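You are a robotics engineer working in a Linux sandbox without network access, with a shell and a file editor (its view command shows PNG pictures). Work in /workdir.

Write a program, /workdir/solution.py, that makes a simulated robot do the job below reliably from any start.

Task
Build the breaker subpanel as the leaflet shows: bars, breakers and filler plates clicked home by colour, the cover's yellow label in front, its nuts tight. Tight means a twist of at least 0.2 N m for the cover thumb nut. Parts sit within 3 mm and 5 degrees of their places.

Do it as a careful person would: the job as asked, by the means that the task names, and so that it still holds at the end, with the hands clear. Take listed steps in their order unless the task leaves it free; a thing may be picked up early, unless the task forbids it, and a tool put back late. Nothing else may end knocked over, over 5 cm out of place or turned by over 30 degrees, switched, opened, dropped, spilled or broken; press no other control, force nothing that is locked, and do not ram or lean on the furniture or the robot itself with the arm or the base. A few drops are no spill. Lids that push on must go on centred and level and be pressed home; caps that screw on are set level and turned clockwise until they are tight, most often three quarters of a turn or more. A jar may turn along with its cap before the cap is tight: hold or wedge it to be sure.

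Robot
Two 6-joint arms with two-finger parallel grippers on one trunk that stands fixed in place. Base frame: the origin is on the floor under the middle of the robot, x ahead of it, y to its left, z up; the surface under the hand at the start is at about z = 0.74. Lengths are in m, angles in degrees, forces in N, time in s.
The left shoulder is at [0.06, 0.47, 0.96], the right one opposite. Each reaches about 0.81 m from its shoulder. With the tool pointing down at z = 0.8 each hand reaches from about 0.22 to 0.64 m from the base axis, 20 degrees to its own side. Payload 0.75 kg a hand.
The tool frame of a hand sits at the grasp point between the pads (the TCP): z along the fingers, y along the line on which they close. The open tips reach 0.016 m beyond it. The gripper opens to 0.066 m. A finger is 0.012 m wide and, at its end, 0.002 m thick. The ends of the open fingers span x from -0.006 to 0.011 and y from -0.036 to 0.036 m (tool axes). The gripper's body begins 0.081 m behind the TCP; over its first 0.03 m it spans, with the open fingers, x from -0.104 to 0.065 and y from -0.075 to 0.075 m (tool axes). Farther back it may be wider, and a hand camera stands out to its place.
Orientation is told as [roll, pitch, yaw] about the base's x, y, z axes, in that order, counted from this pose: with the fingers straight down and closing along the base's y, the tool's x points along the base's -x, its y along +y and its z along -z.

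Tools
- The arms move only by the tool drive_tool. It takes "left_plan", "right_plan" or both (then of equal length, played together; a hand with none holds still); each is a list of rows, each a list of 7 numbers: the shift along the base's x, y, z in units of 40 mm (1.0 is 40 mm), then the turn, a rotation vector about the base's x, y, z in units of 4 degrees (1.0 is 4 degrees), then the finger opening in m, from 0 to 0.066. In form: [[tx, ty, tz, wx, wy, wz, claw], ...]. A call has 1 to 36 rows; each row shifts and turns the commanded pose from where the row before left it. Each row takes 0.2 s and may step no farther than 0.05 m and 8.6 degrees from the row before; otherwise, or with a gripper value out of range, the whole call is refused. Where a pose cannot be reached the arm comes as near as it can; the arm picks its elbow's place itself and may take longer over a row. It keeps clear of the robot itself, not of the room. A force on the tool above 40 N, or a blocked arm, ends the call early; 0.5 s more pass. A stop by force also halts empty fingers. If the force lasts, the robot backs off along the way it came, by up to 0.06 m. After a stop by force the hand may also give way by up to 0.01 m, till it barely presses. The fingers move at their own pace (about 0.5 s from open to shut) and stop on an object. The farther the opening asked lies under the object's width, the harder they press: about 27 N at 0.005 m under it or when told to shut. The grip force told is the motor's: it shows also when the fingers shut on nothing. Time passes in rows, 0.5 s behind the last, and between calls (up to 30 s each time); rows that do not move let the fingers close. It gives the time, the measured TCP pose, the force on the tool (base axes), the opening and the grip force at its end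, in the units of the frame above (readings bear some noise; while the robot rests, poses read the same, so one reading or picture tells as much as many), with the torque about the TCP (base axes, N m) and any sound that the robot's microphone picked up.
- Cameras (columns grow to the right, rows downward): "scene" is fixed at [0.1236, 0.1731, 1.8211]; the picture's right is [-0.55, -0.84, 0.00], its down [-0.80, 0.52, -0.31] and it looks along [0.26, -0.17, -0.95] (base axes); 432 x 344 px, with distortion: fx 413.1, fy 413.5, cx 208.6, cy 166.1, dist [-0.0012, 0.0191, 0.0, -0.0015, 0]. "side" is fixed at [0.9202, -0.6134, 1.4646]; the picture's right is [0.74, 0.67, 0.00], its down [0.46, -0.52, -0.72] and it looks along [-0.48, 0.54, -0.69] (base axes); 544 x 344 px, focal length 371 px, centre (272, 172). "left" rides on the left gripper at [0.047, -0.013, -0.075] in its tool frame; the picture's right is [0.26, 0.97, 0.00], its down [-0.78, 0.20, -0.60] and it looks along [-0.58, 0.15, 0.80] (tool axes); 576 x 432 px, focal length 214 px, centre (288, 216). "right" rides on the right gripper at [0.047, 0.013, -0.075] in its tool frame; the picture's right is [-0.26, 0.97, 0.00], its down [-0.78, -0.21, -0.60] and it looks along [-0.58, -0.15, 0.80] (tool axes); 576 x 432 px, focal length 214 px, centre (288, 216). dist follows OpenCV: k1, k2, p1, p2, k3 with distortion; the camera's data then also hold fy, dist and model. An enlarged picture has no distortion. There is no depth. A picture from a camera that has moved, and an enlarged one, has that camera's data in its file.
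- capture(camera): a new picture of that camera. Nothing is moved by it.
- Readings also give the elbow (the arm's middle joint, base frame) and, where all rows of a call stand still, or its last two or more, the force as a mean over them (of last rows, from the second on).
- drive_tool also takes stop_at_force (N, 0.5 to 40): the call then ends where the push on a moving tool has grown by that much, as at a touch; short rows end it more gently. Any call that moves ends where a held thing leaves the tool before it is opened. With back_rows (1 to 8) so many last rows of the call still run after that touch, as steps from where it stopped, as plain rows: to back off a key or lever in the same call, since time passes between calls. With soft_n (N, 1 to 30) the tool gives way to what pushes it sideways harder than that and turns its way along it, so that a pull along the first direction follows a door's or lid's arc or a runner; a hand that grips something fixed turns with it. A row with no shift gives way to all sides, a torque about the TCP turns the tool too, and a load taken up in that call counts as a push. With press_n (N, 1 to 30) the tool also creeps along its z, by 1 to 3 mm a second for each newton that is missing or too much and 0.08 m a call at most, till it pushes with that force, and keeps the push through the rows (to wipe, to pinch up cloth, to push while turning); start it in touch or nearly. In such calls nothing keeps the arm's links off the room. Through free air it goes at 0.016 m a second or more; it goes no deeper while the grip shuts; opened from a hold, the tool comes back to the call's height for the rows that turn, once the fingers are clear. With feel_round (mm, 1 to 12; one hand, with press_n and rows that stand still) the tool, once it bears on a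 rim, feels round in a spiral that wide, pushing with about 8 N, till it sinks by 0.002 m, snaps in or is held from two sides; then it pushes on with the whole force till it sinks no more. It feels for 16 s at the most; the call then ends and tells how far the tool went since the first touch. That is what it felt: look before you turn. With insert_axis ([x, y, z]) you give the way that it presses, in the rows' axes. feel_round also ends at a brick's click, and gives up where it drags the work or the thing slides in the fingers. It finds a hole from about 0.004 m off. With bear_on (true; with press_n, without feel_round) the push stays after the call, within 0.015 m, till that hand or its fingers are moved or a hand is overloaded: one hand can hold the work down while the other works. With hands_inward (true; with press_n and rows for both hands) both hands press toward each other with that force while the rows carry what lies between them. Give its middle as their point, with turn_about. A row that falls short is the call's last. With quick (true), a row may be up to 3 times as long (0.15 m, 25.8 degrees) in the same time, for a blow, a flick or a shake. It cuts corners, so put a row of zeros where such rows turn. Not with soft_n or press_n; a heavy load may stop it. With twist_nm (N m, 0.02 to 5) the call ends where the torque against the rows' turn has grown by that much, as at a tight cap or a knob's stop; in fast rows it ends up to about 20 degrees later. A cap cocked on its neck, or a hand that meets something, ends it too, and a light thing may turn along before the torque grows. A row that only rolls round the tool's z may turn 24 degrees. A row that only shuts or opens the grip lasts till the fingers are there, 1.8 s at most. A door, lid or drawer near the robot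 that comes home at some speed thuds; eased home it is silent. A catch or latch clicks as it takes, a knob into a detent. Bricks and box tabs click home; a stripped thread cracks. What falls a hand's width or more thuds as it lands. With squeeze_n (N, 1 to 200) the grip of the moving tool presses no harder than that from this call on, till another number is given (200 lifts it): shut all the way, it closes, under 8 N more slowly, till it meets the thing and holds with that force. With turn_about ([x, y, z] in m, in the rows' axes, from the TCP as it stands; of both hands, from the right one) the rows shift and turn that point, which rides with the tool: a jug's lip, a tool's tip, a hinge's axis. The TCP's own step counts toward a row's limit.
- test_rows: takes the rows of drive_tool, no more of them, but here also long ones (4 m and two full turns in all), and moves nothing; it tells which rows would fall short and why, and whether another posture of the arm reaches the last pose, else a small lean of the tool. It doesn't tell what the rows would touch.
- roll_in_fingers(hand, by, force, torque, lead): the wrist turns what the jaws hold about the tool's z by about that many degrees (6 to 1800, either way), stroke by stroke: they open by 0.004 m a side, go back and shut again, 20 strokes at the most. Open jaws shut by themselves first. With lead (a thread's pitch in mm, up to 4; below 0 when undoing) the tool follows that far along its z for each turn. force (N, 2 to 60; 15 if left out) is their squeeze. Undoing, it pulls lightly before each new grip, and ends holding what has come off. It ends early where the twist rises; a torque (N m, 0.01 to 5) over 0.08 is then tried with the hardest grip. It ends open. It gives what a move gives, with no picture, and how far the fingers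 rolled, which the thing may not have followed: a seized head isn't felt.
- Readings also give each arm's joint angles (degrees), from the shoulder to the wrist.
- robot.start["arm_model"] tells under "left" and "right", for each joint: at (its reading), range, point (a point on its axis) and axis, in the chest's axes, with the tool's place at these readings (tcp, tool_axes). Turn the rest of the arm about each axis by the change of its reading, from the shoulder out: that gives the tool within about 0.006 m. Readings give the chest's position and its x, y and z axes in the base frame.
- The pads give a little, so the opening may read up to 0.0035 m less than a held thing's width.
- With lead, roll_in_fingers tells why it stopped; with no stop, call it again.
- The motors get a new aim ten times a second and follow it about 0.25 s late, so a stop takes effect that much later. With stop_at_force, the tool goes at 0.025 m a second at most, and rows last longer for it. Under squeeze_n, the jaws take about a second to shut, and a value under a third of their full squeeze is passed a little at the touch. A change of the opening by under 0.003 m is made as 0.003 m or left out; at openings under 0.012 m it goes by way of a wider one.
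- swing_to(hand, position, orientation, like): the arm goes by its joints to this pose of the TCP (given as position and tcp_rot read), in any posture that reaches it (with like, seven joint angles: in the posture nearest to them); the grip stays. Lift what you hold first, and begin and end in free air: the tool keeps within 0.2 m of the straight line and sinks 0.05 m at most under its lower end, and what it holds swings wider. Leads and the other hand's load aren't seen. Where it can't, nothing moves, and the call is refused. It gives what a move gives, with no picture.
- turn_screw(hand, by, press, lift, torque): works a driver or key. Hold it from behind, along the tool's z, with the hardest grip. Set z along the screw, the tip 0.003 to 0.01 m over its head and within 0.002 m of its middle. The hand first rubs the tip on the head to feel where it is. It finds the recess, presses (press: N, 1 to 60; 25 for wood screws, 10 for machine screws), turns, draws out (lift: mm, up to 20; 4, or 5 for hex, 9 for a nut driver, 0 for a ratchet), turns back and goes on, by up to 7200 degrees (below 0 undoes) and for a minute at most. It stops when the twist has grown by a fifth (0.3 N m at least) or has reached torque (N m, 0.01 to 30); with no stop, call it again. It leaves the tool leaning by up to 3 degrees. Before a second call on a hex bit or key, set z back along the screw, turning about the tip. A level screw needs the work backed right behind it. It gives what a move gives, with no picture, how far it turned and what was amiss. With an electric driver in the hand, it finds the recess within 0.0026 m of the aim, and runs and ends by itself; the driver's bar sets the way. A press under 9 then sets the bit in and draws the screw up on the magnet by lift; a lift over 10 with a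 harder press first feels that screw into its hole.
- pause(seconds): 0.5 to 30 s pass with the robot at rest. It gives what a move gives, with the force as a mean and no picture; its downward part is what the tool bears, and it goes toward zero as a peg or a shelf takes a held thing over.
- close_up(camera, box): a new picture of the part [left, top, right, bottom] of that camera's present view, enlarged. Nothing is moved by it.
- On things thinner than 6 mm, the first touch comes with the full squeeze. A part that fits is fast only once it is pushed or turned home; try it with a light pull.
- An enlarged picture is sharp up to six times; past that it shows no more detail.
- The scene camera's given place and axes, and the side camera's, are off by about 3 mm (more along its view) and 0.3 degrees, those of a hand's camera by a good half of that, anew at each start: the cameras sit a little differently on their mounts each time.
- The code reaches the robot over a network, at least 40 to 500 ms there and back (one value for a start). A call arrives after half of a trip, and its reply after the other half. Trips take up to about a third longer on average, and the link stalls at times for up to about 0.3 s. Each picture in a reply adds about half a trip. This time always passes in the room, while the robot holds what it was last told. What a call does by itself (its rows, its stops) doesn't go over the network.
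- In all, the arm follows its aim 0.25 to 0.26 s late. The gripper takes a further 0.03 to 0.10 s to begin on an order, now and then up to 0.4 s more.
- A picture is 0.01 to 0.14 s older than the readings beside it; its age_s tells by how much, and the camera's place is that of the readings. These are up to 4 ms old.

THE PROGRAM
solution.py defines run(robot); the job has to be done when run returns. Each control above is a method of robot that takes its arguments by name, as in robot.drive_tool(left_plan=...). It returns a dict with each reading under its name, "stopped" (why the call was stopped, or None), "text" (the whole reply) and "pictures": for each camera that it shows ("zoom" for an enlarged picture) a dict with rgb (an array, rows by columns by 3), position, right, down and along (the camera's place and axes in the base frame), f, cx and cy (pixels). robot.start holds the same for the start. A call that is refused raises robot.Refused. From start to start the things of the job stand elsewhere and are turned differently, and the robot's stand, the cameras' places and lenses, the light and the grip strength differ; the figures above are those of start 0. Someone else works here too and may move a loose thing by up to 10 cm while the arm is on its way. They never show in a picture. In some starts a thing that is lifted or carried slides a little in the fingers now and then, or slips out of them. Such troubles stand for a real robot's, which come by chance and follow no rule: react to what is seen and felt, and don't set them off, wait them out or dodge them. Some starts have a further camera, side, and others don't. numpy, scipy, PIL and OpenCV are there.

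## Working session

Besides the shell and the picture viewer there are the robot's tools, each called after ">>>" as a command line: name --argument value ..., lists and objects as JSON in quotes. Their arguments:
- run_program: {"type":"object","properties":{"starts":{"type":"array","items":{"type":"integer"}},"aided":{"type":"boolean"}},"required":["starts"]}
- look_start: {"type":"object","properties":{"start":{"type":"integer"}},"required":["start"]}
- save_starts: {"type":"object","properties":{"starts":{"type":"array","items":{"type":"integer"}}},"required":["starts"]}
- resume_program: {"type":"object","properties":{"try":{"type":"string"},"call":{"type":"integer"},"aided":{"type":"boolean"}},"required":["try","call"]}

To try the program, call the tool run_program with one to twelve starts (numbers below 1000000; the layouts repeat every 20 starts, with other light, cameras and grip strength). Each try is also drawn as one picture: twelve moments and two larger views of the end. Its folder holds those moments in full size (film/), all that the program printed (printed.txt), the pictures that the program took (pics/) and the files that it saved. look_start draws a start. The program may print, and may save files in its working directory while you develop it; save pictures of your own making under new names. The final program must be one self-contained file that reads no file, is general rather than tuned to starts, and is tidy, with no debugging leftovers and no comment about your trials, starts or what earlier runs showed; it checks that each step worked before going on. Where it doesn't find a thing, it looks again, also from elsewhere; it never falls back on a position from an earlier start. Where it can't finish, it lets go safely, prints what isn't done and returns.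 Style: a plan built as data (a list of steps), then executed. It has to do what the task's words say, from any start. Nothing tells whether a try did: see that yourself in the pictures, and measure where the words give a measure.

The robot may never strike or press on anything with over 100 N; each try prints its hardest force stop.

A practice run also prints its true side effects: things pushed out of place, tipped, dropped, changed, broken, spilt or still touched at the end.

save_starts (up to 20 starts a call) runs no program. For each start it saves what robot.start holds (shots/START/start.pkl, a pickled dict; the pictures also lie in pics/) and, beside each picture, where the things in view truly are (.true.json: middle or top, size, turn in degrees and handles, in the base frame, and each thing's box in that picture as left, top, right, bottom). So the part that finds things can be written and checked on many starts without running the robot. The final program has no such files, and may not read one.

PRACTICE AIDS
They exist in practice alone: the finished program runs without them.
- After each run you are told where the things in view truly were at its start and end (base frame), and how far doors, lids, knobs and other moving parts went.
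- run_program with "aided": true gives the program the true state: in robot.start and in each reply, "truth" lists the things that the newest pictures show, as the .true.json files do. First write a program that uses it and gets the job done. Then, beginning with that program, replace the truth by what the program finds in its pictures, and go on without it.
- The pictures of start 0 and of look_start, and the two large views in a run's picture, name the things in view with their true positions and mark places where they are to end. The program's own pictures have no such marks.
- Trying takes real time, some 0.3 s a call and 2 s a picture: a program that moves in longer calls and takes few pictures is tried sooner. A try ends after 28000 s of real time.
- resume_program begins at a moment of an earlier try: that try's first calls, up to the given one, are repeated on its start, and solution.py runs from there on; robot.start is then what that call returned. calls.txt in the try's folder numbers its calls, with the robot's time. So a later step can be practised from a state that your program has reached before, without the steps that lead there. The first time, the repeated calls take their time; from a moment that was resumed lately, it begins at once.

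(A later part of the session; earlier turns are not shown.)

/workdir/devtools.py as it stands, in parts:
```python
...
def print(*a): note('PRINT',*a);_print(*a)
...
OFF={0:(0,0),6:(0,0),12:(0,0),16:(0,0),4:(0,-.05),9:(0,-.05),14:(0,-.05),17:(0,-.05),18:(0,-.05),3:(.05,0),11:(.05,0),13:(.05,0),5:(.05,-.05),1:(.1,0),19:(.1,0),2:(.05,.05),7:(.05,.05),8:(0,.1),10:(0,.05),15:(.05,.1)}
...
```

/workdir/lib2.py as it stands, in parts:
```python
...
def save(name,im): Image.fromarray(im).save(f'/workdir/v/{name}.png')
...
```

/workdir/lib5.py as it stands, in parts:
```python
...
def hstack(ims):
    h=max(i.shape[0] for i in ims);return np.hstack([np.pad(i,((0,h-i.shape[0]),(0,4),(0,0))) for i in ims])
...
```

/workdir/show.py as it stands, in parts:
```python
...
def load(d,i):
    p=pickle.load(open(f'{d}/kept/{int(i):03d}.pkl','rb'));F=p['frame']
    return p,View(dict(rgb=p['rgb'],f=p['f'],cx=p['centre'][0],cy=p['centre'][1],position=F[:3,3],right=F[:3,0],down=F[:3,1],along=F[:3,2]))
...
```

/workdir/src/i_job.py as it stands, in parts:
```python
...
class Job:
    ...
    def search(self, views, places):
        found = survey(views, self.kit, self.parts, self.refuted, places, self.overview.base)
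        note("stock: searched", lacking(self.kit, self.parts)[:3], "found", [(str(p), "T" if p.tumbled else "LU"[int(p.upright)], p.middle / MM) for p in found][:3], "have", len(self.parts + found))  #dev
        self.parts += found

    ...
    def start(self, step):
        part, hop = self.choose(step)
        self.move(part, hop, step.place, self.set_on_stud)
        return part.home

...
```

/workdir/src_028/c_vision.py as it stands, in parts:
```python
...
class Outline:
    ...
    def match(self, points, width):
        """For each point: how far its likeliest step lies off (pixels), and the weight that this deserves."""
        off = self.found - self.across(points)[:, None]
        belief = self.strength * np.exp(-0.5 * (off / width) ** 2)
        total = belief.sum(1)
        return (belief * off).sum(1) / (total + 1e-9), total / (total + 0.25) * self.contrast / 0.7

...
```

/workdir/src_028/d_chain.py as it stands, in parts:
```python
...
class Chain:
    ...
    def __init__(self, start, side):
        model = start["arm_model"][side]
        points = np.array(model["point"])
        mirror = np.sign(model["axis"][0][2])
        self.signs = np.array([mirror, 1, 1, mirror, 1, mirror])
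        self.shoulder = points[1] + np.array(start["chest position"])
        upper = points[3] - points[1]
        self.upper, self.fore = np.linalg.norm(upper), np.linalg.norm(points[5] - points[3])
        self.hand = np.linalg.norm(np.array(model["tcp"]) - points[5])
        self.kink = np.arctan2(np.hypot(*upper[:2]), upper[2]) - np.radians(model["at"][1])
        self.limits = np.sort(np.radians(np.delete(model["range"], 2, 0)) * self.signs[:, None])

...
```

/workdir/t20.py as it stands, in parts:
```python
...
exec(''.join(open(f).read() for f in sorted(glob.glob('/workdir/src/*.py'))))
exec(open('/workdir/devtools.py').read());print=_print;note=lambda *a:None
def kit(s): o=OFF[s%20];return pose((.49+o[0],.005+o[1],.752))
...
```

```bash
cd /workdir; python3 st2.py '028*' 2>/dev/null | grep "^nut"; cat > st7.py <<'E'
import glob,re,sys,collections,numpy as np
np.set_printoptions(precision=1,suppress=True,linewidth=200,floatmode='fixed')
V=lambda s:np.array(s.split(),float)
def tries(*pats):
    R=[]
    for d in sorted(sum((glob.glob('runs/'+p) for p in pats),[])):
        cur=None;pic=None
        for l in open(d+'/log.txt'):
            m=re.match(r'HOP (\w+) (\w+) (\w) cost (\S+) (\w+) w (\S+) lean (\d+) (\d+) \[(.*?)\] \[(.*?)\]',l)
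            if m: cur=dict(d=d,hand=m[5],lean=int(m[8]),end=V(m[10]),lands=[]) if m[2]=='nut' else None
            elif l.startswith(('HOP','STROKE')): cur=None
            m=re.search(r'\[pic (\d+)',l)
            if m: pic=int(m[1])
            if cur is None: continue
            m=re.match(r'gripped (\S+)',l)
            if m: cur['w']=float(m[1])
            m=re.match(r'in hand share (\S+) (\S+) n (\d+) \[(.*?)\] \[(.*?)\] at \[(.*?)\] tilt (\d+)',l)
            if m and 'low' not in cur: cur.update(corr=V(m[4]),rot=V(m[5]),tilt=int(m[7]),pic=pic,lands=[],share=(m[1],m[2]))
            elif m: cur.update(corr2=V(m[4]),rot2=V(m[5]),tilt2=int(m[7]))
            m=re.match(r'land \[(.*?)\]',l)
            if m and 'low' not in cur: cur['lands'].append(V(m[1]))
            m=re.match(r'lowered \[(.*?)\]',l)
            if m: cur['low']=V(m[1]);R.append(cur)
            m=re.match(r'RESULT silver nut \[(.*?)\]',l)
            if m: cur['res']=V(m[1])
    return R
if __name__=='__main__':
    for c in tries(*sys.argv[1:]): print(c['d'][-3:],c['pic'],c['hand'][0],c['lean'],c['end'][:2],'w',c['w'],'corr',c['corr'],'tilt',c['tilt'],'land',c['lands'][-1],'low',c['low'],'MISS t%s'%c.get('tilt2') if c['low'][2]>8.3 else c.get('res'))
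E
python3 st7.py '028*'
```

```text
nut left -89.0 8 true-est [nan nan nan] [nan nan nan] land [ 0.2  0.1 -0.2] [0.5 0.6 0.8] n 1.5 drift [ 0.4 -0.2] [0.4 0.7]
nut left 89.0 29 true-est [nan nan nan] [nan nan nan] land [-0.1 -0.   0.2] [0.6 0.6 1. ] n 1.4 drift [ 0.7 -0.1] [0.6 0.6]
nut right -89.0 20 true-est [nan nan nan] [nan nan nan] land [-0.1  0.1  0.2] [0.5 0.5 0.6] n 1.4 drift [ 0.4 -0. ] [0.5 0.5]
nut right 89.0 35 true-est [nan nan nan] [nan nan nan] land [0.  0.1 0.5] [0.6 0.5 0.8] n 1.3 drift [ 0.6 -0.3] [0.6 0.4]
220 64 r 0 [ -89.0 -134.0] w 24.3 corr [-0.3  0.3 -0.2] tilt 0 land [0.3 0.7 0.0] low [ 0.8 -0.4  5.8] [ 0.3 -0.2  5.6]
220 69 l 30 [-89.0 134.0] w 24.9 corr [1.6 1.3 0.7] tilt 1 land [-0.9 -0.9  0.2] low [0.2 0.0 5.0] [0.2 0.1 5.0]
220 74 r 20 [  89.0 -134.0] w 24.8 corr [ 0.6  1.1 -0.7] tilt 0 land [ 0.2 -0.2  0.6] low [ 2.4  1.2 10.3] MISS t3
220 78 r 30 [  89.0 -134.0] w 24.8 corr [-0.3  0.4 -0.7] tilt 1 land [ 0.4 -0.1 -0.5] low [ 0.4 -0.1  5.2] [-0.3 -0.1  5.6]
220 86 l 20 [ 89.0 134.0] w 24.8 corr [1.6 1.1 0.4] tilt 1 land [-0.5 -1.3  1.6] low [ 1.7 -2.3 12.3] MISS t4
220 90 l 30 [ 89.0 134.0] w 24.2 corr [2.1 1.2 0.2] tilt 1 land [-0.5 -1.2 -2.6] low [ 2.1 -2.0 12.3] MISS t9
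220 94 l 20 [ 89.0 134.0] w 24.3 corr [1.4 1.2 0.2] tilt 0 land [1.2 0.1 0.3] low [ 2.6 -1.6 13.3] MISS t12
220 98 l 35 [ 89.0 134.0] w 24.8 corr [2.1 1.0 0.1] tilt 1 land [0.5 1.3 0.4] low [ 4.8 -1.9 13.4] MISS t8
220 102 l 30 [ 89.0 134.0] w 24.3 corr [ 1.4  1.4 -0.4] tilt 1 land [0.2 0.3 0.6] low [ 0.7 -0.1  8.2] [0.1 0.4 5.4]
221 77 r 10 [ -89.0 -134.0] w 24.8 corr [ 0.7  0.1 -1.0] tilt 0 land [-0.1  0.7 -0.1] low [0.9 0.8 5.6] [0.3 0.2 5.3]
221 82 l 45 [-89.0 134.0] w 24.8 corr [-1.6 -0.1  0.1] tilt 0 land [ 0.7 -0.2  1.2] low [ 0.9 -0.2 11.2] MISS t1
221 86 l 0 [-89.0 134.0] w 24.8 corr [-0.9 -1.7  0.4] tilt 0 land [-0.4  0.4 -1.3] low [-0.1 -0.6  5.3] [ 0.0 -0.9  5.5]
221 91 r 45 [  89.0 -134.0] w 24.1 corr [ 0.7 -0.5 -0.4] tilt 1 land [-0.9 -0.2  0.4] low [ 0.3 -0.0  5.0] [ 0.1 -0.1  5.1]
221 100 l 35 [ 89.0 134.0] w 24.5 corr [-0.8 -0.7 -0.8] tilt 1 land [-0.4 -0.8  0.3] low [ 0.3 -0.0  4.9] [-0.0  0.5  5.5]
223 65 r 0 [ -89.0 -134.0] w 24.1 corr [ 0.8 -0.5 -0.8] tilt 1 land [-0.1  0.8 -0.7] low [ 0.4 -0.4  5.3] [0.0 0.4 5.2]
223 70 r 50 [-89.0 134.0] w 24.1 corr [ 0.2 -0.1  0.3] tilt 1 land [-0.8 -0.4 -0.8] low [-0.6 -0.6  5.3] [-0.2 -0.5  5.5]
223 75 r 35 [  89.0 -134.0] w 24.1 corr [0.6 0.2 0.3] tilt 1 land [1.4 0.8 0.9] low [ 2.3  1.2 11.7] MISS t9
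223 79 r 30 [  89.0 -134.0] w 24.1 corr [0.7 0.3 0.6] tilt 1 land [ 0.9 -0.1  1.5] low [ 2.3  0.8 11.2] MISS t8
223 83 r 40 [  89.0 -134.0] w 24.3 corr [ 0.3 -0.6  0.1] tilt 1 land [ 0.4 -0.5 -0.9] low [ 2.5  0.8 10.9] MISS t11
223 87 r 35 [  89.0 -134.0] w 24.8 corr [ 0.1 -0.7 -0.2] tilt 0 land [0.5 0.7 0.8] low [ 3.6  2.2 11.9] MISS t15
223 91 r 30 [  89.0 -134.0] w 24.7 corr [ 0.6 -0.3  0.7] tilt 0 land [-0.6  0.2  0.4] low [ 0.4 -0.5  5.5] [ 0.1 -0.4  5.6]
223 99 l 30 [ 89.0 134.0] w 24.1 corr [-0.2 -1.2 -0.6] tilt 1 land [0.1 0.7 0.0] low [-0.1  0.2  5.7] [-0.0  0.3  5.6]
224 76 r 0 [ -89.0 -134.0] w 24.9 corr [0.3 0.4 0.3] tilt 0 land [-0.6  0.4  0.4] low [0.4 0.4 5.0] [-0.1  0.8  5.1]
224 81 r 30 [-89.0 134.0] w 24.4 corr [-0.6 -0.5 -0.7] tilt 1 land [-1.1  0.0  0.2] low [ 0.2 -0.1  4.2] [0.0 0.4 5.1]
224 86 r 10 [  89.0 -134.0] w 24.4 corr [ 0.3  0.0 -0.4] tilt 1 land [ 0.4 -0.6  1.9] low [ 2.5  0.4 11.9] MISS t4
224 90 r 20 [  89.0 -134.0] w 24.9 corr [0.8 0.7 0.0] tilt 0 land [ 0.2 -0.5  0.7] low [ 2.9  0.7 10.6] MISS t15
224 94 r 30 [  89.0 -134.0] w 24.9 corr [ 0.4 -0.3  0.3] tilt 1 land [-0.2  1.1 -0.5] low [ 3.8  2.6 13.3] MISS t3
224 98 r 20 [  89.0 -134.0] w 24.4 corr [0.2 0.3 0.3] tilt 1 land [-0.3  0.3 -0.0] low [-0.0 -0.8  5.2] [-0.0 -1.0  5.5]
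224 106 l 30 [ 89.0 134.0] w 24.9 corr [ 0.5  0.7 -0.3] tilt 1 land [ 0.5 -0.3  1.6] low [ 2.5 -1.5 10.0] MISS t14
224 110 l 35 [ 89.0 134.0] w 24.8 corr [1.1 0.6 0.3] tilt 0 land [ 0.2  0.0 -0.3] low [ 3.0 -2.0 11.4] MISS t15
224 114 l 20 [ 89.0 134.0] w 24.5 corr [ 0.6  1.0 -0.2] tilt 1 land [ 0.1 -0.2 -0.8] low [-0.0 -1.4  4.2] [-0.6 -1.2  5.1]
225 88 r 10 [ -89.0 -134.0] w 24.4 corr [-0.2  0.5 -0.2] tilt 1 land [-0.9  0.8 -0.2] low [-0.1  0.8  5.0] [-0.5  0.6  5.1]
225 93 r 35 [-89.0 134.0] w 24.8 corr [-0.3  0.3 -0.7] tilt 1 land [-0.3 -0.3  0.6] low [ 1.5  1.6 10.9] MISS t6
225 97 l 0 [-89.0 134.0] w 24.4 corr [0.6 2.4 0.8] tilt 1 land [0.5 0.5 0.1] low [ 1.0 -0.1  5.0] [0.5 0.3 5.7]
225 102 r 30 [  89.0 -134.0] w 24.8 corr [-0.1  0.4 -0.6] tilt 1 land [-0.3  0.3  1.1] low [0.3 0.0 4.8] [-0.2 -0.2  5.5]
225 111 l 40 [ 89.0 134.0] w 24.8 corr [1.4 1.4 0.0] tilt 0 land [0.1 0.4 0.7] low [ 3.2 -1.6 10.2] MISS t15
225 120 l 40 [ 89.0 134.0] w 24.4 corr [1.6 1.5 0.4] tilt 1 land [-0.9 -0.0 -1.8] low [ 1.7 -1.0 12.0] MISS t8
225 124 l 35 [ 89.0 134.0] w 24.4 corr [ 0.8  2.0 -2.4] tilt 0 land [0.2 0.9 0.2] low [ 2.3 -0.6 10.6] MISS t11
225 128 l 30 [ 89.0 134.0] w 24.4 corr [ 0.5  2.2 -2.5] tilt 0 land [-0.7 -1.0  0.5] low [ 1.8 -1.8 12.3] MISS t9
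225 132 l 45 [ 89.0 134.0] w 24.8 corr [ 1.4  1.9 -0.0] tilt 1 land [-0.9  0.4  0.3] low [ 2.6 -0.9 10.2] MISS t1
225 136 l 50 [ 89.0 134.0] w 24.4 corr [1.6 0.9 0.3] tilt 1 land [-0.0  0.9 -0.2] low [-0.3  1.2  5.1] [-0.1  0.4  5.6]
231 73 r 0 [ -89.0 -134.0] w 24.4 corr [0.8 0.7 0.6] tilt 1 land [0.6 0.5 0.6] low [0.4 0.5 5.1] [0.3 0.8 5.6]
231 78 r 50 [-89.0 134.0] w 24.8 corr [-0.1  0.1  0.6] tilt 0 land [-0.6  0.8  1.1] low [0.1 0.4 4.7] [-0.4 -0.7  5.7]
231 83 r 35 [  89.0 -134.0] w 24.4 corr [-0.0  0.3 -0.9] tilt 2 land [-0.4  0.1  0.4] low [ 1.2  1.2 11.5] MISS t10
231 88 r 40 [  89.0 -134.0] w 24.4 corr [ 0.5  0.2 -0.3] tilt 0 land [ 0.7 -0.4  0.5] low [ 2.6  0.6 11.5] MISS t11
231 92 r 35 [  89.0 -134.0] w 24.4 corr [ 0.1 -0.2 -0.8] tilt 0 land [-0.2  0.0  2.3] low [ 2.1  1.5 12.1] MISS t8
231 96 r 30 [  89.0 -134.0] w 24.4 corr [0.4 0.1 0.1] tilt 0 land [-0.0  1.0  1.6] low [ 2.3  1.1 12.3] MISS t7
231 100 r 45 [  89.0 -134.0] w 24.8 corr [ 0.5 -0.2 -0.4] tilt 1 land [-0.8 -0.6 -1.0] low [-0.2 -0.5  5.1] [ 0.1 -0.4  5.6]
231 108 l 30 [ 89.0 134.0] w 24.4 corr [ 0.6 -0.8 -0.5] tilt 0 land [ 0.3 -0.1 -0.2] low [ 2.2 -1.1 11.6] MISS t4
231 112 l 35 [ 89.0 134.0] w 24.8 corr [ 0.2 -0.2 -0.4] tilt 1 land [ 0.6 -0.5  1.7] low [ 2.3 -1.0 11.0] MISS t10
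231 116 l 40 [ 89.0 134.0] w 24.4 corr [-0.2 -0.3 -0.2] tilt 1 land [-0.4 -1.0  0.8] low [ 1.9 -0.6 10.8] MISS t0
231 120 l 30 [ 89.0 134.0] w 24.4 corr [-0.2 -0.1 -1.4] tilt 0 land [ 0.8 -0.1  0.9] low [ 2.5 -0.7 11.9] MISS t3
231 124 l 35 [ 89.0 134.0] w 24.8 corr [ 0.3 -0.3 -0.4] tilt 1 land [ 0.0 -0.6  0.4] low [0.7 0.2 5.3] [-0.0  0.4  5.8]
233 76 r 0 [ -89.0 -134.0] w 24.1 corr [-0.2  0.4 -0.1] tilt 1 land [ 0.5 -0.5  0.0] low [0.4 0.4 4.9] [0.0 0.4 5.3]
233 81 r 50 [-89.0 134.0] w 24.1 corr [-0.3  0.6  0.6] tilt 0 land [ 0.1 -0.3  0.9] low [ 0.9  1.2 11.1] MISS t7
233 85 l 0 [-89.0 134.0] w 24.8 corr [0.0 1.6 0.8] tilt 1 land [0.8 0.4 0.4] low [ 0.6 -0.4  5.4] [ 0.3 -0.8  5.1]
233 90 r 30 [  89.0 -134.0] w 24.8 corr [ 0.0  0.2 -0.0] tilt 1 land [1.0 0.8 0.8] low [ 2.7  1.3 10.7] MISS t13
233 94 r 35 [  89.0 -134.0] w 24.5 corr [-0.0  0.4 -0.5] tilt 1 land [-0.5 -0.1  0.4] low [ 1.3  0.5 10.5] MISS t4
233 98 r 40 [  89.0 -134.0] w 24.1 corr [-0.4  0.2 -0.6] tilt 0 land [-0.8  0.2 -0.8] low [-0.1 -0.4  5.5] [ 0.2 -0.2  5.4]
233 106 l 35 [ 89.0 134.0] w 24.7 corr [ 1.2 -0.0  0.5] tilt 0 land [ 0.7 -0.4 -0.8] low [ 2.5 -1.8 11.3] MISS t14
233 110 l 30 [ 89.0 134.0] w 24.8 corr [ 0.3  0.9 -0.6] tilt 1 land [-0.5 -0.2  1.8] low [ 0.9 -0.2  5.7] [-0.1  0.3  5.5]
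235 61 r 10 [ -89.0 -134.0] w 24.5 corr [ 0.7  0.3 -0.6] tilt 0 land [0.3 0.4 0.0] low [ 1.9  1.2 11.2] MISS t1
235 65 r 20 [ -89.0 -134.0] w 24.5 corr [ 1.1  0.3 -0.1] tilt 0 land [0.3 0.3 1.0] low [ 0.7 -0.2  5.0] [ 0.2 -0.2  5.2]
235 70 l 10 [-89.0 134.0] w 24.5 corr [-0.5 -1.0 -0.3] tilt 1 land [ 0.1 -0.4 -1.3] low [0.6 0.2 4.9] [0.1 0.1 5.2]
235 75 r 45 [  89.0 -134.0] w 24.8 corr [ 0.6 -0.3 -0.2] tilt 1 land [0.8 0.5 1.6] low [ 2.4  0.8 11.6] MISS t5
235 79 r 50 [  89.0 -134.0] w 24.1 corr [ 0.3 -0.1 -0.4] tilt 0 land [-0.1  0.7  1.8] low [ 1.6  1.5 12.0] MISS t5
235 83 r 45 [  89.0 -134.0] w 24.5 corr [-0.1 -0.1 -0.6] tilt 1 land [ 0.5 -1.0  0.5] low [ 1.7  0.7 11.7] MISS t2
235 87 r 55 [  89.0 -134.0] w 24.5 corr [ 0.3 -0.3  0.0] tilt 1 land [ 0.8 -0.7 -0.3] low [ 2.2  0.5 11.6] MISS t0
235 91 r 40 [  89.0 -134.0] w 24.5 corr [-0.1 -0.4 -0.2] tilt 1 land [0.0 0.4 0.6] low [ 2.0  1.5 11.5] MISS t6
235 95 r 50 [  89.0 -134.0] w 24.5 corr [ 0.5 -1.0 -0.9] tilt 1 land [-1.3  0.3  0.1] low [ 1.8  0.4 10.9] MISS t5
235 99 r 45 [  89.0 -134.0] w 24.5 corr [ 0.2 -0.2  0.7] tilt 1 land [ 0.4 -0.4 -0.1] low [ 0.2 -0.3  5.0] [0.7 0.1 5.2]
235 104 l 20 [ 89.0 134.0] w 24.8 corr [-0.2 -0.6 -0.6] tilt 0 land [-0.5 -0.2  0.1] low [0.6 0.3 4.8] [0.1 0.1 5.3]
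236 59 r 0 [ -89.0 -134.0] w 24.2 corr [ 0.1  0.2 -0.2] tilt 1 land [ 0.8 -0.4  0.4] low [ 0.4 -0.0  5.4] [0.0 0.3 5.4]
236 64 l 30 [-89.0 134.0] w 24.5 corr [ 0.4  0.8 -2.1] tilt 0 land [ 0.2 -0.2 -0.5] low [0.8 0.1 5.0] [0.4 0.2 5.4]
236 69 r 20 [  89.0 -134.0] w 24.3 corr [-0.2  0.2 -0.4] tilt 0 land [0.5 0.2 0.8] low [ 2.4  0.9 11.3] MISS t10
236 73 r 30 [  89.0 -134.0] w 24.3 corr [ 0.3  0.1 -0.9] tilt 0 land [0.1 0.1 0.5] low [ 2.6  1.1 11.4] MISS t10
236 77 r 35 [  89.0 -134.0] w 24.8 corr [0.4 0.3 0.6] tilt 0 land [-0.5 -0.3  0.2] low [-0.0 -0.9  5.2] [-0.1 -0.4  5.4]
236 85 l 20 [ 89.0 134.0] w 24.8 corr [ 0.5  1.1 -0.3] tilt 1 land [0.2 0.2 2.0] low [ 0.6 -0.9  3.8] [-0.1 -1.0  5.0]
237 74 r 0 [ -89.0 -134.0] w 24.9 corr [ 0.9 -0.1  0.7] tilt 0 land [-0.0 -0.2  0.5] low [-0.1  0.6  5.4] [-0.5  0.7  5.3]
237 79 r 30 [-89.0 134.0] w 24.4 corr [ 0.8 -0.1  0.3] tilt 0 land [ 0.6 -0.9  0.9] low [ 0.1 -0.3  5.6] [-0.1  0.1  5.7]
237 84 r 20 [  89.0 -134.0] w 24.9 corr [ 1.0  0.1 -0.7] tilt 0 land [-0.7  0.4  1.3] low [1.0 0.6 4.5] [-0.2 -0.1  5.4]
237 92 l 30 [ 89.0 134.0] w 24.1 corr [-0.7 -1.2 -0.8] tilt 1 land [-0.9 -0.3 -0.5] low [ 0.4 -0.6  5.1] [-0.0 -0.1  5.2]
238 73 r 0 [ -89.0 -134.0] w 24.9 corr [ 0.3 -0.7 -0.4] tilt 0 land [-0.5 -0.4 -1.6] low [-0.0 -0.3  5.3] [0.0 1.1 5.0]
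238 78 r 30 [-89.0 134.0] w 24.4 corr [ 0.8 -0.0 -0.6] tilt 0 land [-0.1 -0.4 -0.1] low [ 0.7 -0.5  4.9] [ 0.2 -0.2  5.0]
238 83 r 10 [  89.0 -134.0] w 24.2 corr [ 0.4 -0.5 -0.2] tilt 1 land [-0.2  0.7  0.5] low [ 1.7  1.3 10.5] MISS t3
238 87 r 20 [  89.0 -134.0] w 24.9 corr [1.1 0.3 0.4] tilt 1 land [-0.7  0.1  0.6] low [0.0 0.1 4.6] [-0.3  0.0  4.9]
238 96 l 30 [ 89.0 134.0] w 24.9 corr [-1.0 -1.1 -0.4] tilt 1 land [-0.6  0.5 -0.8] low [0.3 0.2 4.5] [-0.2  0.4  5.2]
239 84 r 10 [ -89.0 -134.0] w 24.6 corr [-0.3  0.3 -3.4] tilt 1 land [ 0.3 -0.2  0.0] low [ 0.2 -0.1  6.1] [ 0.2 -0.1  5.4]
239 93 l 20 [-89.0 134.0] w 24.1 corr [ 1.0 -0.6 -0.0] tilt 1 land [ 0.3  1.1 -0.7] low [0.6 0.1 5.2] [0.3 0.2 5.3]
239 98 r 45 [  89.0 -134.0] w 24.1 corr [0.3 0.2 0.7] tilt 1 land [0.1 0.4 0.5] low [-0.4 -0.4  5.3] [ 0.1 -0.3  5.3]
239 106 l 45 [ 89.0 134.0] w 24.1 corr [-0.1  0.1 -0.3] tilt 1 land [0.1 0.8 0.9] low [ 1.8 -0.3 11.6] MISS t4
239 111 l 45 [ 89.0 134.0] w 24.4 corr [0.3 0.5 0.1] tilt 1 land [-1.1  0.5 -0.9] low [0.4 0.5 5.3] [0.1 0.0 5.4]
```

```bash
cd /workdir; cat > t52.py <<'E'
exec(open('st7.py').read().rsplit("if __name__",1)[0])
import matplotlib;matplotlib.use('Agg')
E
python3 -c "import matplotlib" 2>&1; cat > t52.py <<'E'
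exec(open('st7.py').read().rsplit("if __name__",1)[0])
import cv2,pickle
from PIL import Image
exec([l for l in open('devtools.py') if l.startswith('OFF=')][0])
st=pickle.load(open('shots/0/start.pkl','rb'))
SH={'left':np.array([.06,.47]),'right':np.array([.06,-.47])}
print({s:[np.round(j['point'],3) for j in st['arm_model'][s]['joints']][:2] if 'joints' in st['arm_model'][s] else list(st['arm_model'][s]) for s in SH})
def data(p):
    R=tries(p)
    for c in R:
        o=OFF[int(c['d'].split('start')[1])%20];w=np.array([.49+o[0],.005+o[1]])+c['end'][:2]/1000-SH[c['hand']]
        c['r']=np.linalg.norm(w);u=w/c['r'];t=np.array([-u[1],u[0]])*(1 if c['hand']=='left' else -1)
        c['L']=np.array([c['lands'][-1][:2]@u,c['lands'][-1][:2]@t,c['lands'][-1][2]]);c['lo']=np.array([c['low'][:2]@u,c['low'][:2]@t,c['low'][2]])
        c['miss']=c['low'][2]>8.5
    return R
if __name__=='__main__':
  ims=[]
  for p in ('027*','028*'):
    R=data(p);row=[]
    for lo,hi in ((0,.55),(.55,.64),(.64,1)):
        im=np.full((400,400,3),255,np.uint8);S=[c for c in R if lo<c['r']<=hi]
        for k in range(-2,3): cv2.line(im,(200+k*80,0),(200+k*80,400),(220,)*3,1+(k==0));cv2.line(im,(0,200+k*80),(400,200+k*80),(220,)*3,1+(k==0))
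        for c in S: cv2.circle(im,(int(200+80*c['L'][0]),int(200-80*c['L'][1])),5,(220,0,0) if c['miss'] else (0,160,0),-1)
        cv2.putText(im,'%s r %.2f-%.2f n %d miss %d'%(p,lo,hi,len(S),sum(c['miss'] for c in S)),(5,20),0,.6,(0,0,0),1);row.append(im)
        for m in (0,1):
            a=[c for c in S if c['miss']==m]
            if a: print(p,lo,'miss' if m else 'ok  ',len(a),'land',np.mean([c['L'] for c in a],0),'low',np.mean([c['lo'] for c in a],0),np.std([c['lo'] for c in a],0))
    ims.append(np.hstack(row))
  Image.fromarray(np.vstack(ims)).save('v/m.png')
E
python3 t52.py; cat src/d_chain.py
```

```text
Traceback (most recent call last):
  File "<string>", line 1, in <module>
    import matplotlib
ModuleNotFoundError: No module named 'matplotlib'
{'left': ['at', 'range', 'point', 'axis', 'slides', 'tcp', 'tool_axes'], 'right': ['at', 'range', 'point', 'axis', 'slides', 'tcp', 'tool_axes']}
027* 0 ok   12 land [-0.3  0.1 -0.3] low [1.0 0.6 5.2] [0.6 0.5 0.6]
027* 0.55 ok   19 land [-0.0  0.1  0.3] low [1.2 0.2 5.2] [0.6 0.7 0.8]
027* 0.64 ok   13 land [-0.2  0.0 -0.4] low [0.2 0.6 6.1] [0.7 0.7 0.5]
027* 0.64 miss 9 land [-0.2 -0.3  0.2] low [ 2.5  0.7 13.3] [0.9 0.8 1.2]
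028* 0 ok   14 land [ 0.1 -0.1 -0.1] low [0.4 0.2 5.2] [0.3 0.4 0.3]
028* 0.55 ok   14 land [-0.1 -0.0  0.3] low [0.4 0.2 5.2] [0.5 0.4 1.0]
028* 0.55 miss 13 land [ 0.3 -0.0  0.4] low [ 2.8  0.2 11.8] [1.0 0.6 1.0]
028* 0.64 ok   20 land [-0.4 -0.2 -0.0] low [0.0 0.2 5.1] [0.5 0.4 0.4]
028* 0.64 miss 31 land [ 0.2 -0.0  0.6] low [ 2.4  0.3 11.3] [0.6 0.4 0.6]

# ---------------------------------------------------------------- the arms' kinematics

DOWN = np.diag([-1.0, 1.0, -1.0])
HAND_AXES = np.array([[0.0, 0, 1], [0, 1, 0], [-1, 0, 0]])


def spin(axis, angle):
    c, s = np.cos(angle), np.sin(angle)
    i, j = (axis + 1) % 3, (axis + 2) % 3
    R = np.eye(3)
    R[i, i], R[i, j], R[j, i], R[j, j] = c, -s, s, c
    return R


class Chain:
    """Waist, shoulder, elbow, forearm roll, wrist pitch and tool roll, in radians and alike for both arms."""

    def __init__(self, start, side):
        model = start["arm_model"][side]
        points = np.array(model["point"])
        mirror = np.sign(model["axis"][0][2])
        self.signs = np.array([mirror, 1, 1, mirror, 1, mirror])
        self.shoulder = points[1] + np.array(start["chest position"])
        upper = points[3] - points[1]
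        self.upper, self.fore = np.linalg.norm(upper), np.linalg.norm(points[5] - points[3])
        self.hand = np.linalg.norm(np.array(model["tcp"]) - points[5])
        self.kink = np.arctan2(np.hypot(*upper[:2]), upper[2]) - np.radians(model["at"][1])
        self.limits = np.sort(np.radians(np.delete(model["range"], 2, 0)) * self.signs[:, None])

    def angles(self, told):
        return np.radians(np.delete(told, 2)) * self.signs

    def links(self, q):
        """The tool's pose, and each joint's axis with a point on it."""
        waist = spin(2, q[0])
        elbow = self.shoulder + waist @ spin(1, q[1] + self.kink) @ Z * self.upper
        fore = waist @ spin(1, q[1] + q[2] - np.pi / 2)
        wrist = elbow + fore[:, 0] * self.fore
        hand = fore @ spin(0, q[3]) @ spin(1, q[4])
        tool = pose(wrist + hand[:, 0] * self.hand, hand @ spin(0, q[5]) @ HAND_AXES)
        axes = np.array([Z, waist[:, 1], waist[:, 1], fore[:, 0], hand[:, 1], hand[:, 0]])
        return tool, axes, np.array([self.shoulder, self.shoulder, elbow, wrist, wrist, wrist])

    def forward(self, q):
        return self.links(q)[0]

    def jacobian(self, q, point=None):
        tool, axes, points = self.links(q)
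        return np.hstack([np.cross(axes, (tool[:3, 3] if point is None else point) - points), axes]).T

    def stretch(self, T):
        return np.linalg.norm(T[:3, 3] - T[:3, 2] * self.hand - self.shoulder)

    def inverse(self, T):
        """The joint angles for a tool pose, with the elbow up and the wrist bent down. Too far: the arm is straight."""
        w = T[:3, 3] - T[:3, 2] * self.hand - self.shoulder
        a, b, c = self.upper, self.fore, np.linalg.norm(w)
        bend = np.arccos(np.clip((c * c - a * a - b * b) / (2 * a * b), -1, 1))
        lean = np.arctan2(np.hypot(w[0], w[1]), w[2]) - np.arctan2(b * np.sin(bend), a + b * np.cos(bend))
        waist = np.arctan2(w[1], w[0])
        M = (spin(2, waist) @ spin(1, lean + bend - np.pi / 2)).T @ T[:3, :3] @ HAND_AXES.T
        return np.array([waist, lean - self.kink, bend + self.kink, np.arctan2(M[1, 0], -M[2, 0]),
                         np.arccos(np.clip(M[0, 0], -1, 1)), np.arctan2(M[0, 1], M[0, 2])])
```

View /workdir/v/m.png

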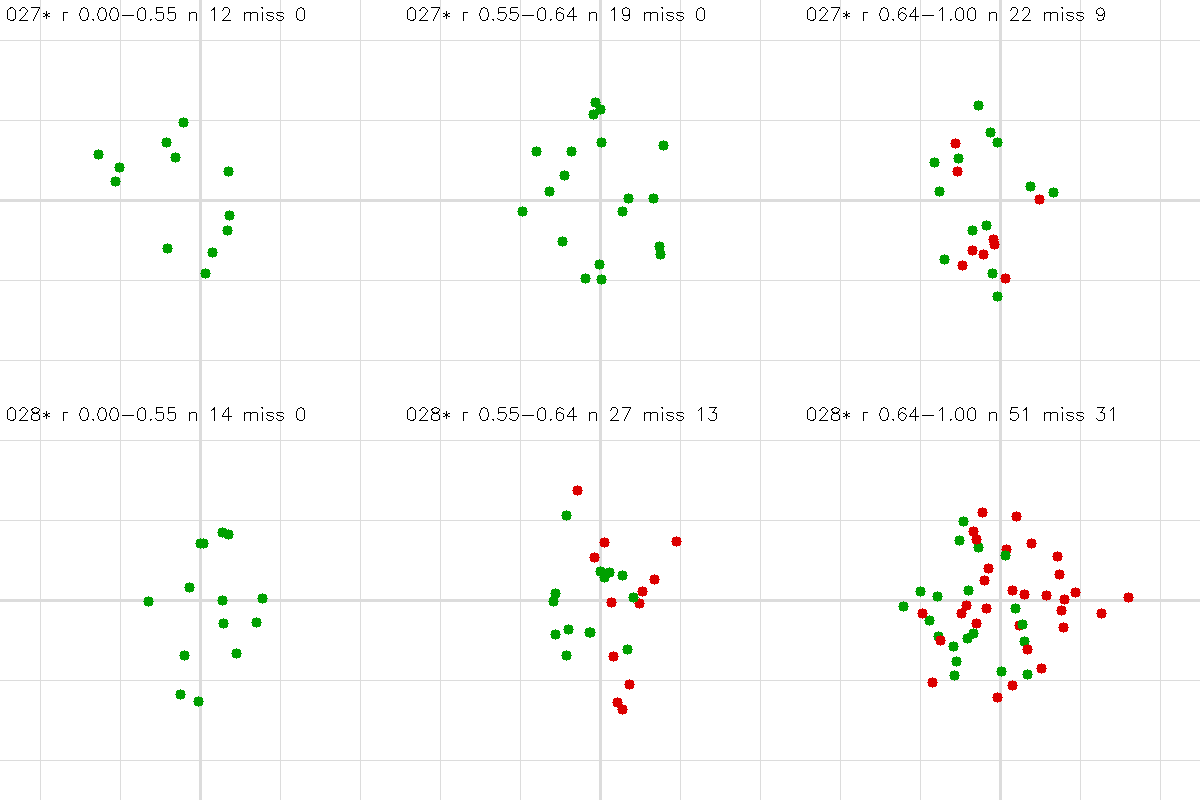

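```bash
cd /workdir; wc -l src/*.py
```

```text
   80 src/a_head.py
   82 src/b_solids.py
  190 src/c_vision.py
   65 src/d_chain.py
  166 src/e_models.py
  267 src/f_survey.py
  274 src/g_hand.py
  255 src/h_plan.py
  622 src/i_job.py
 2001 total
```

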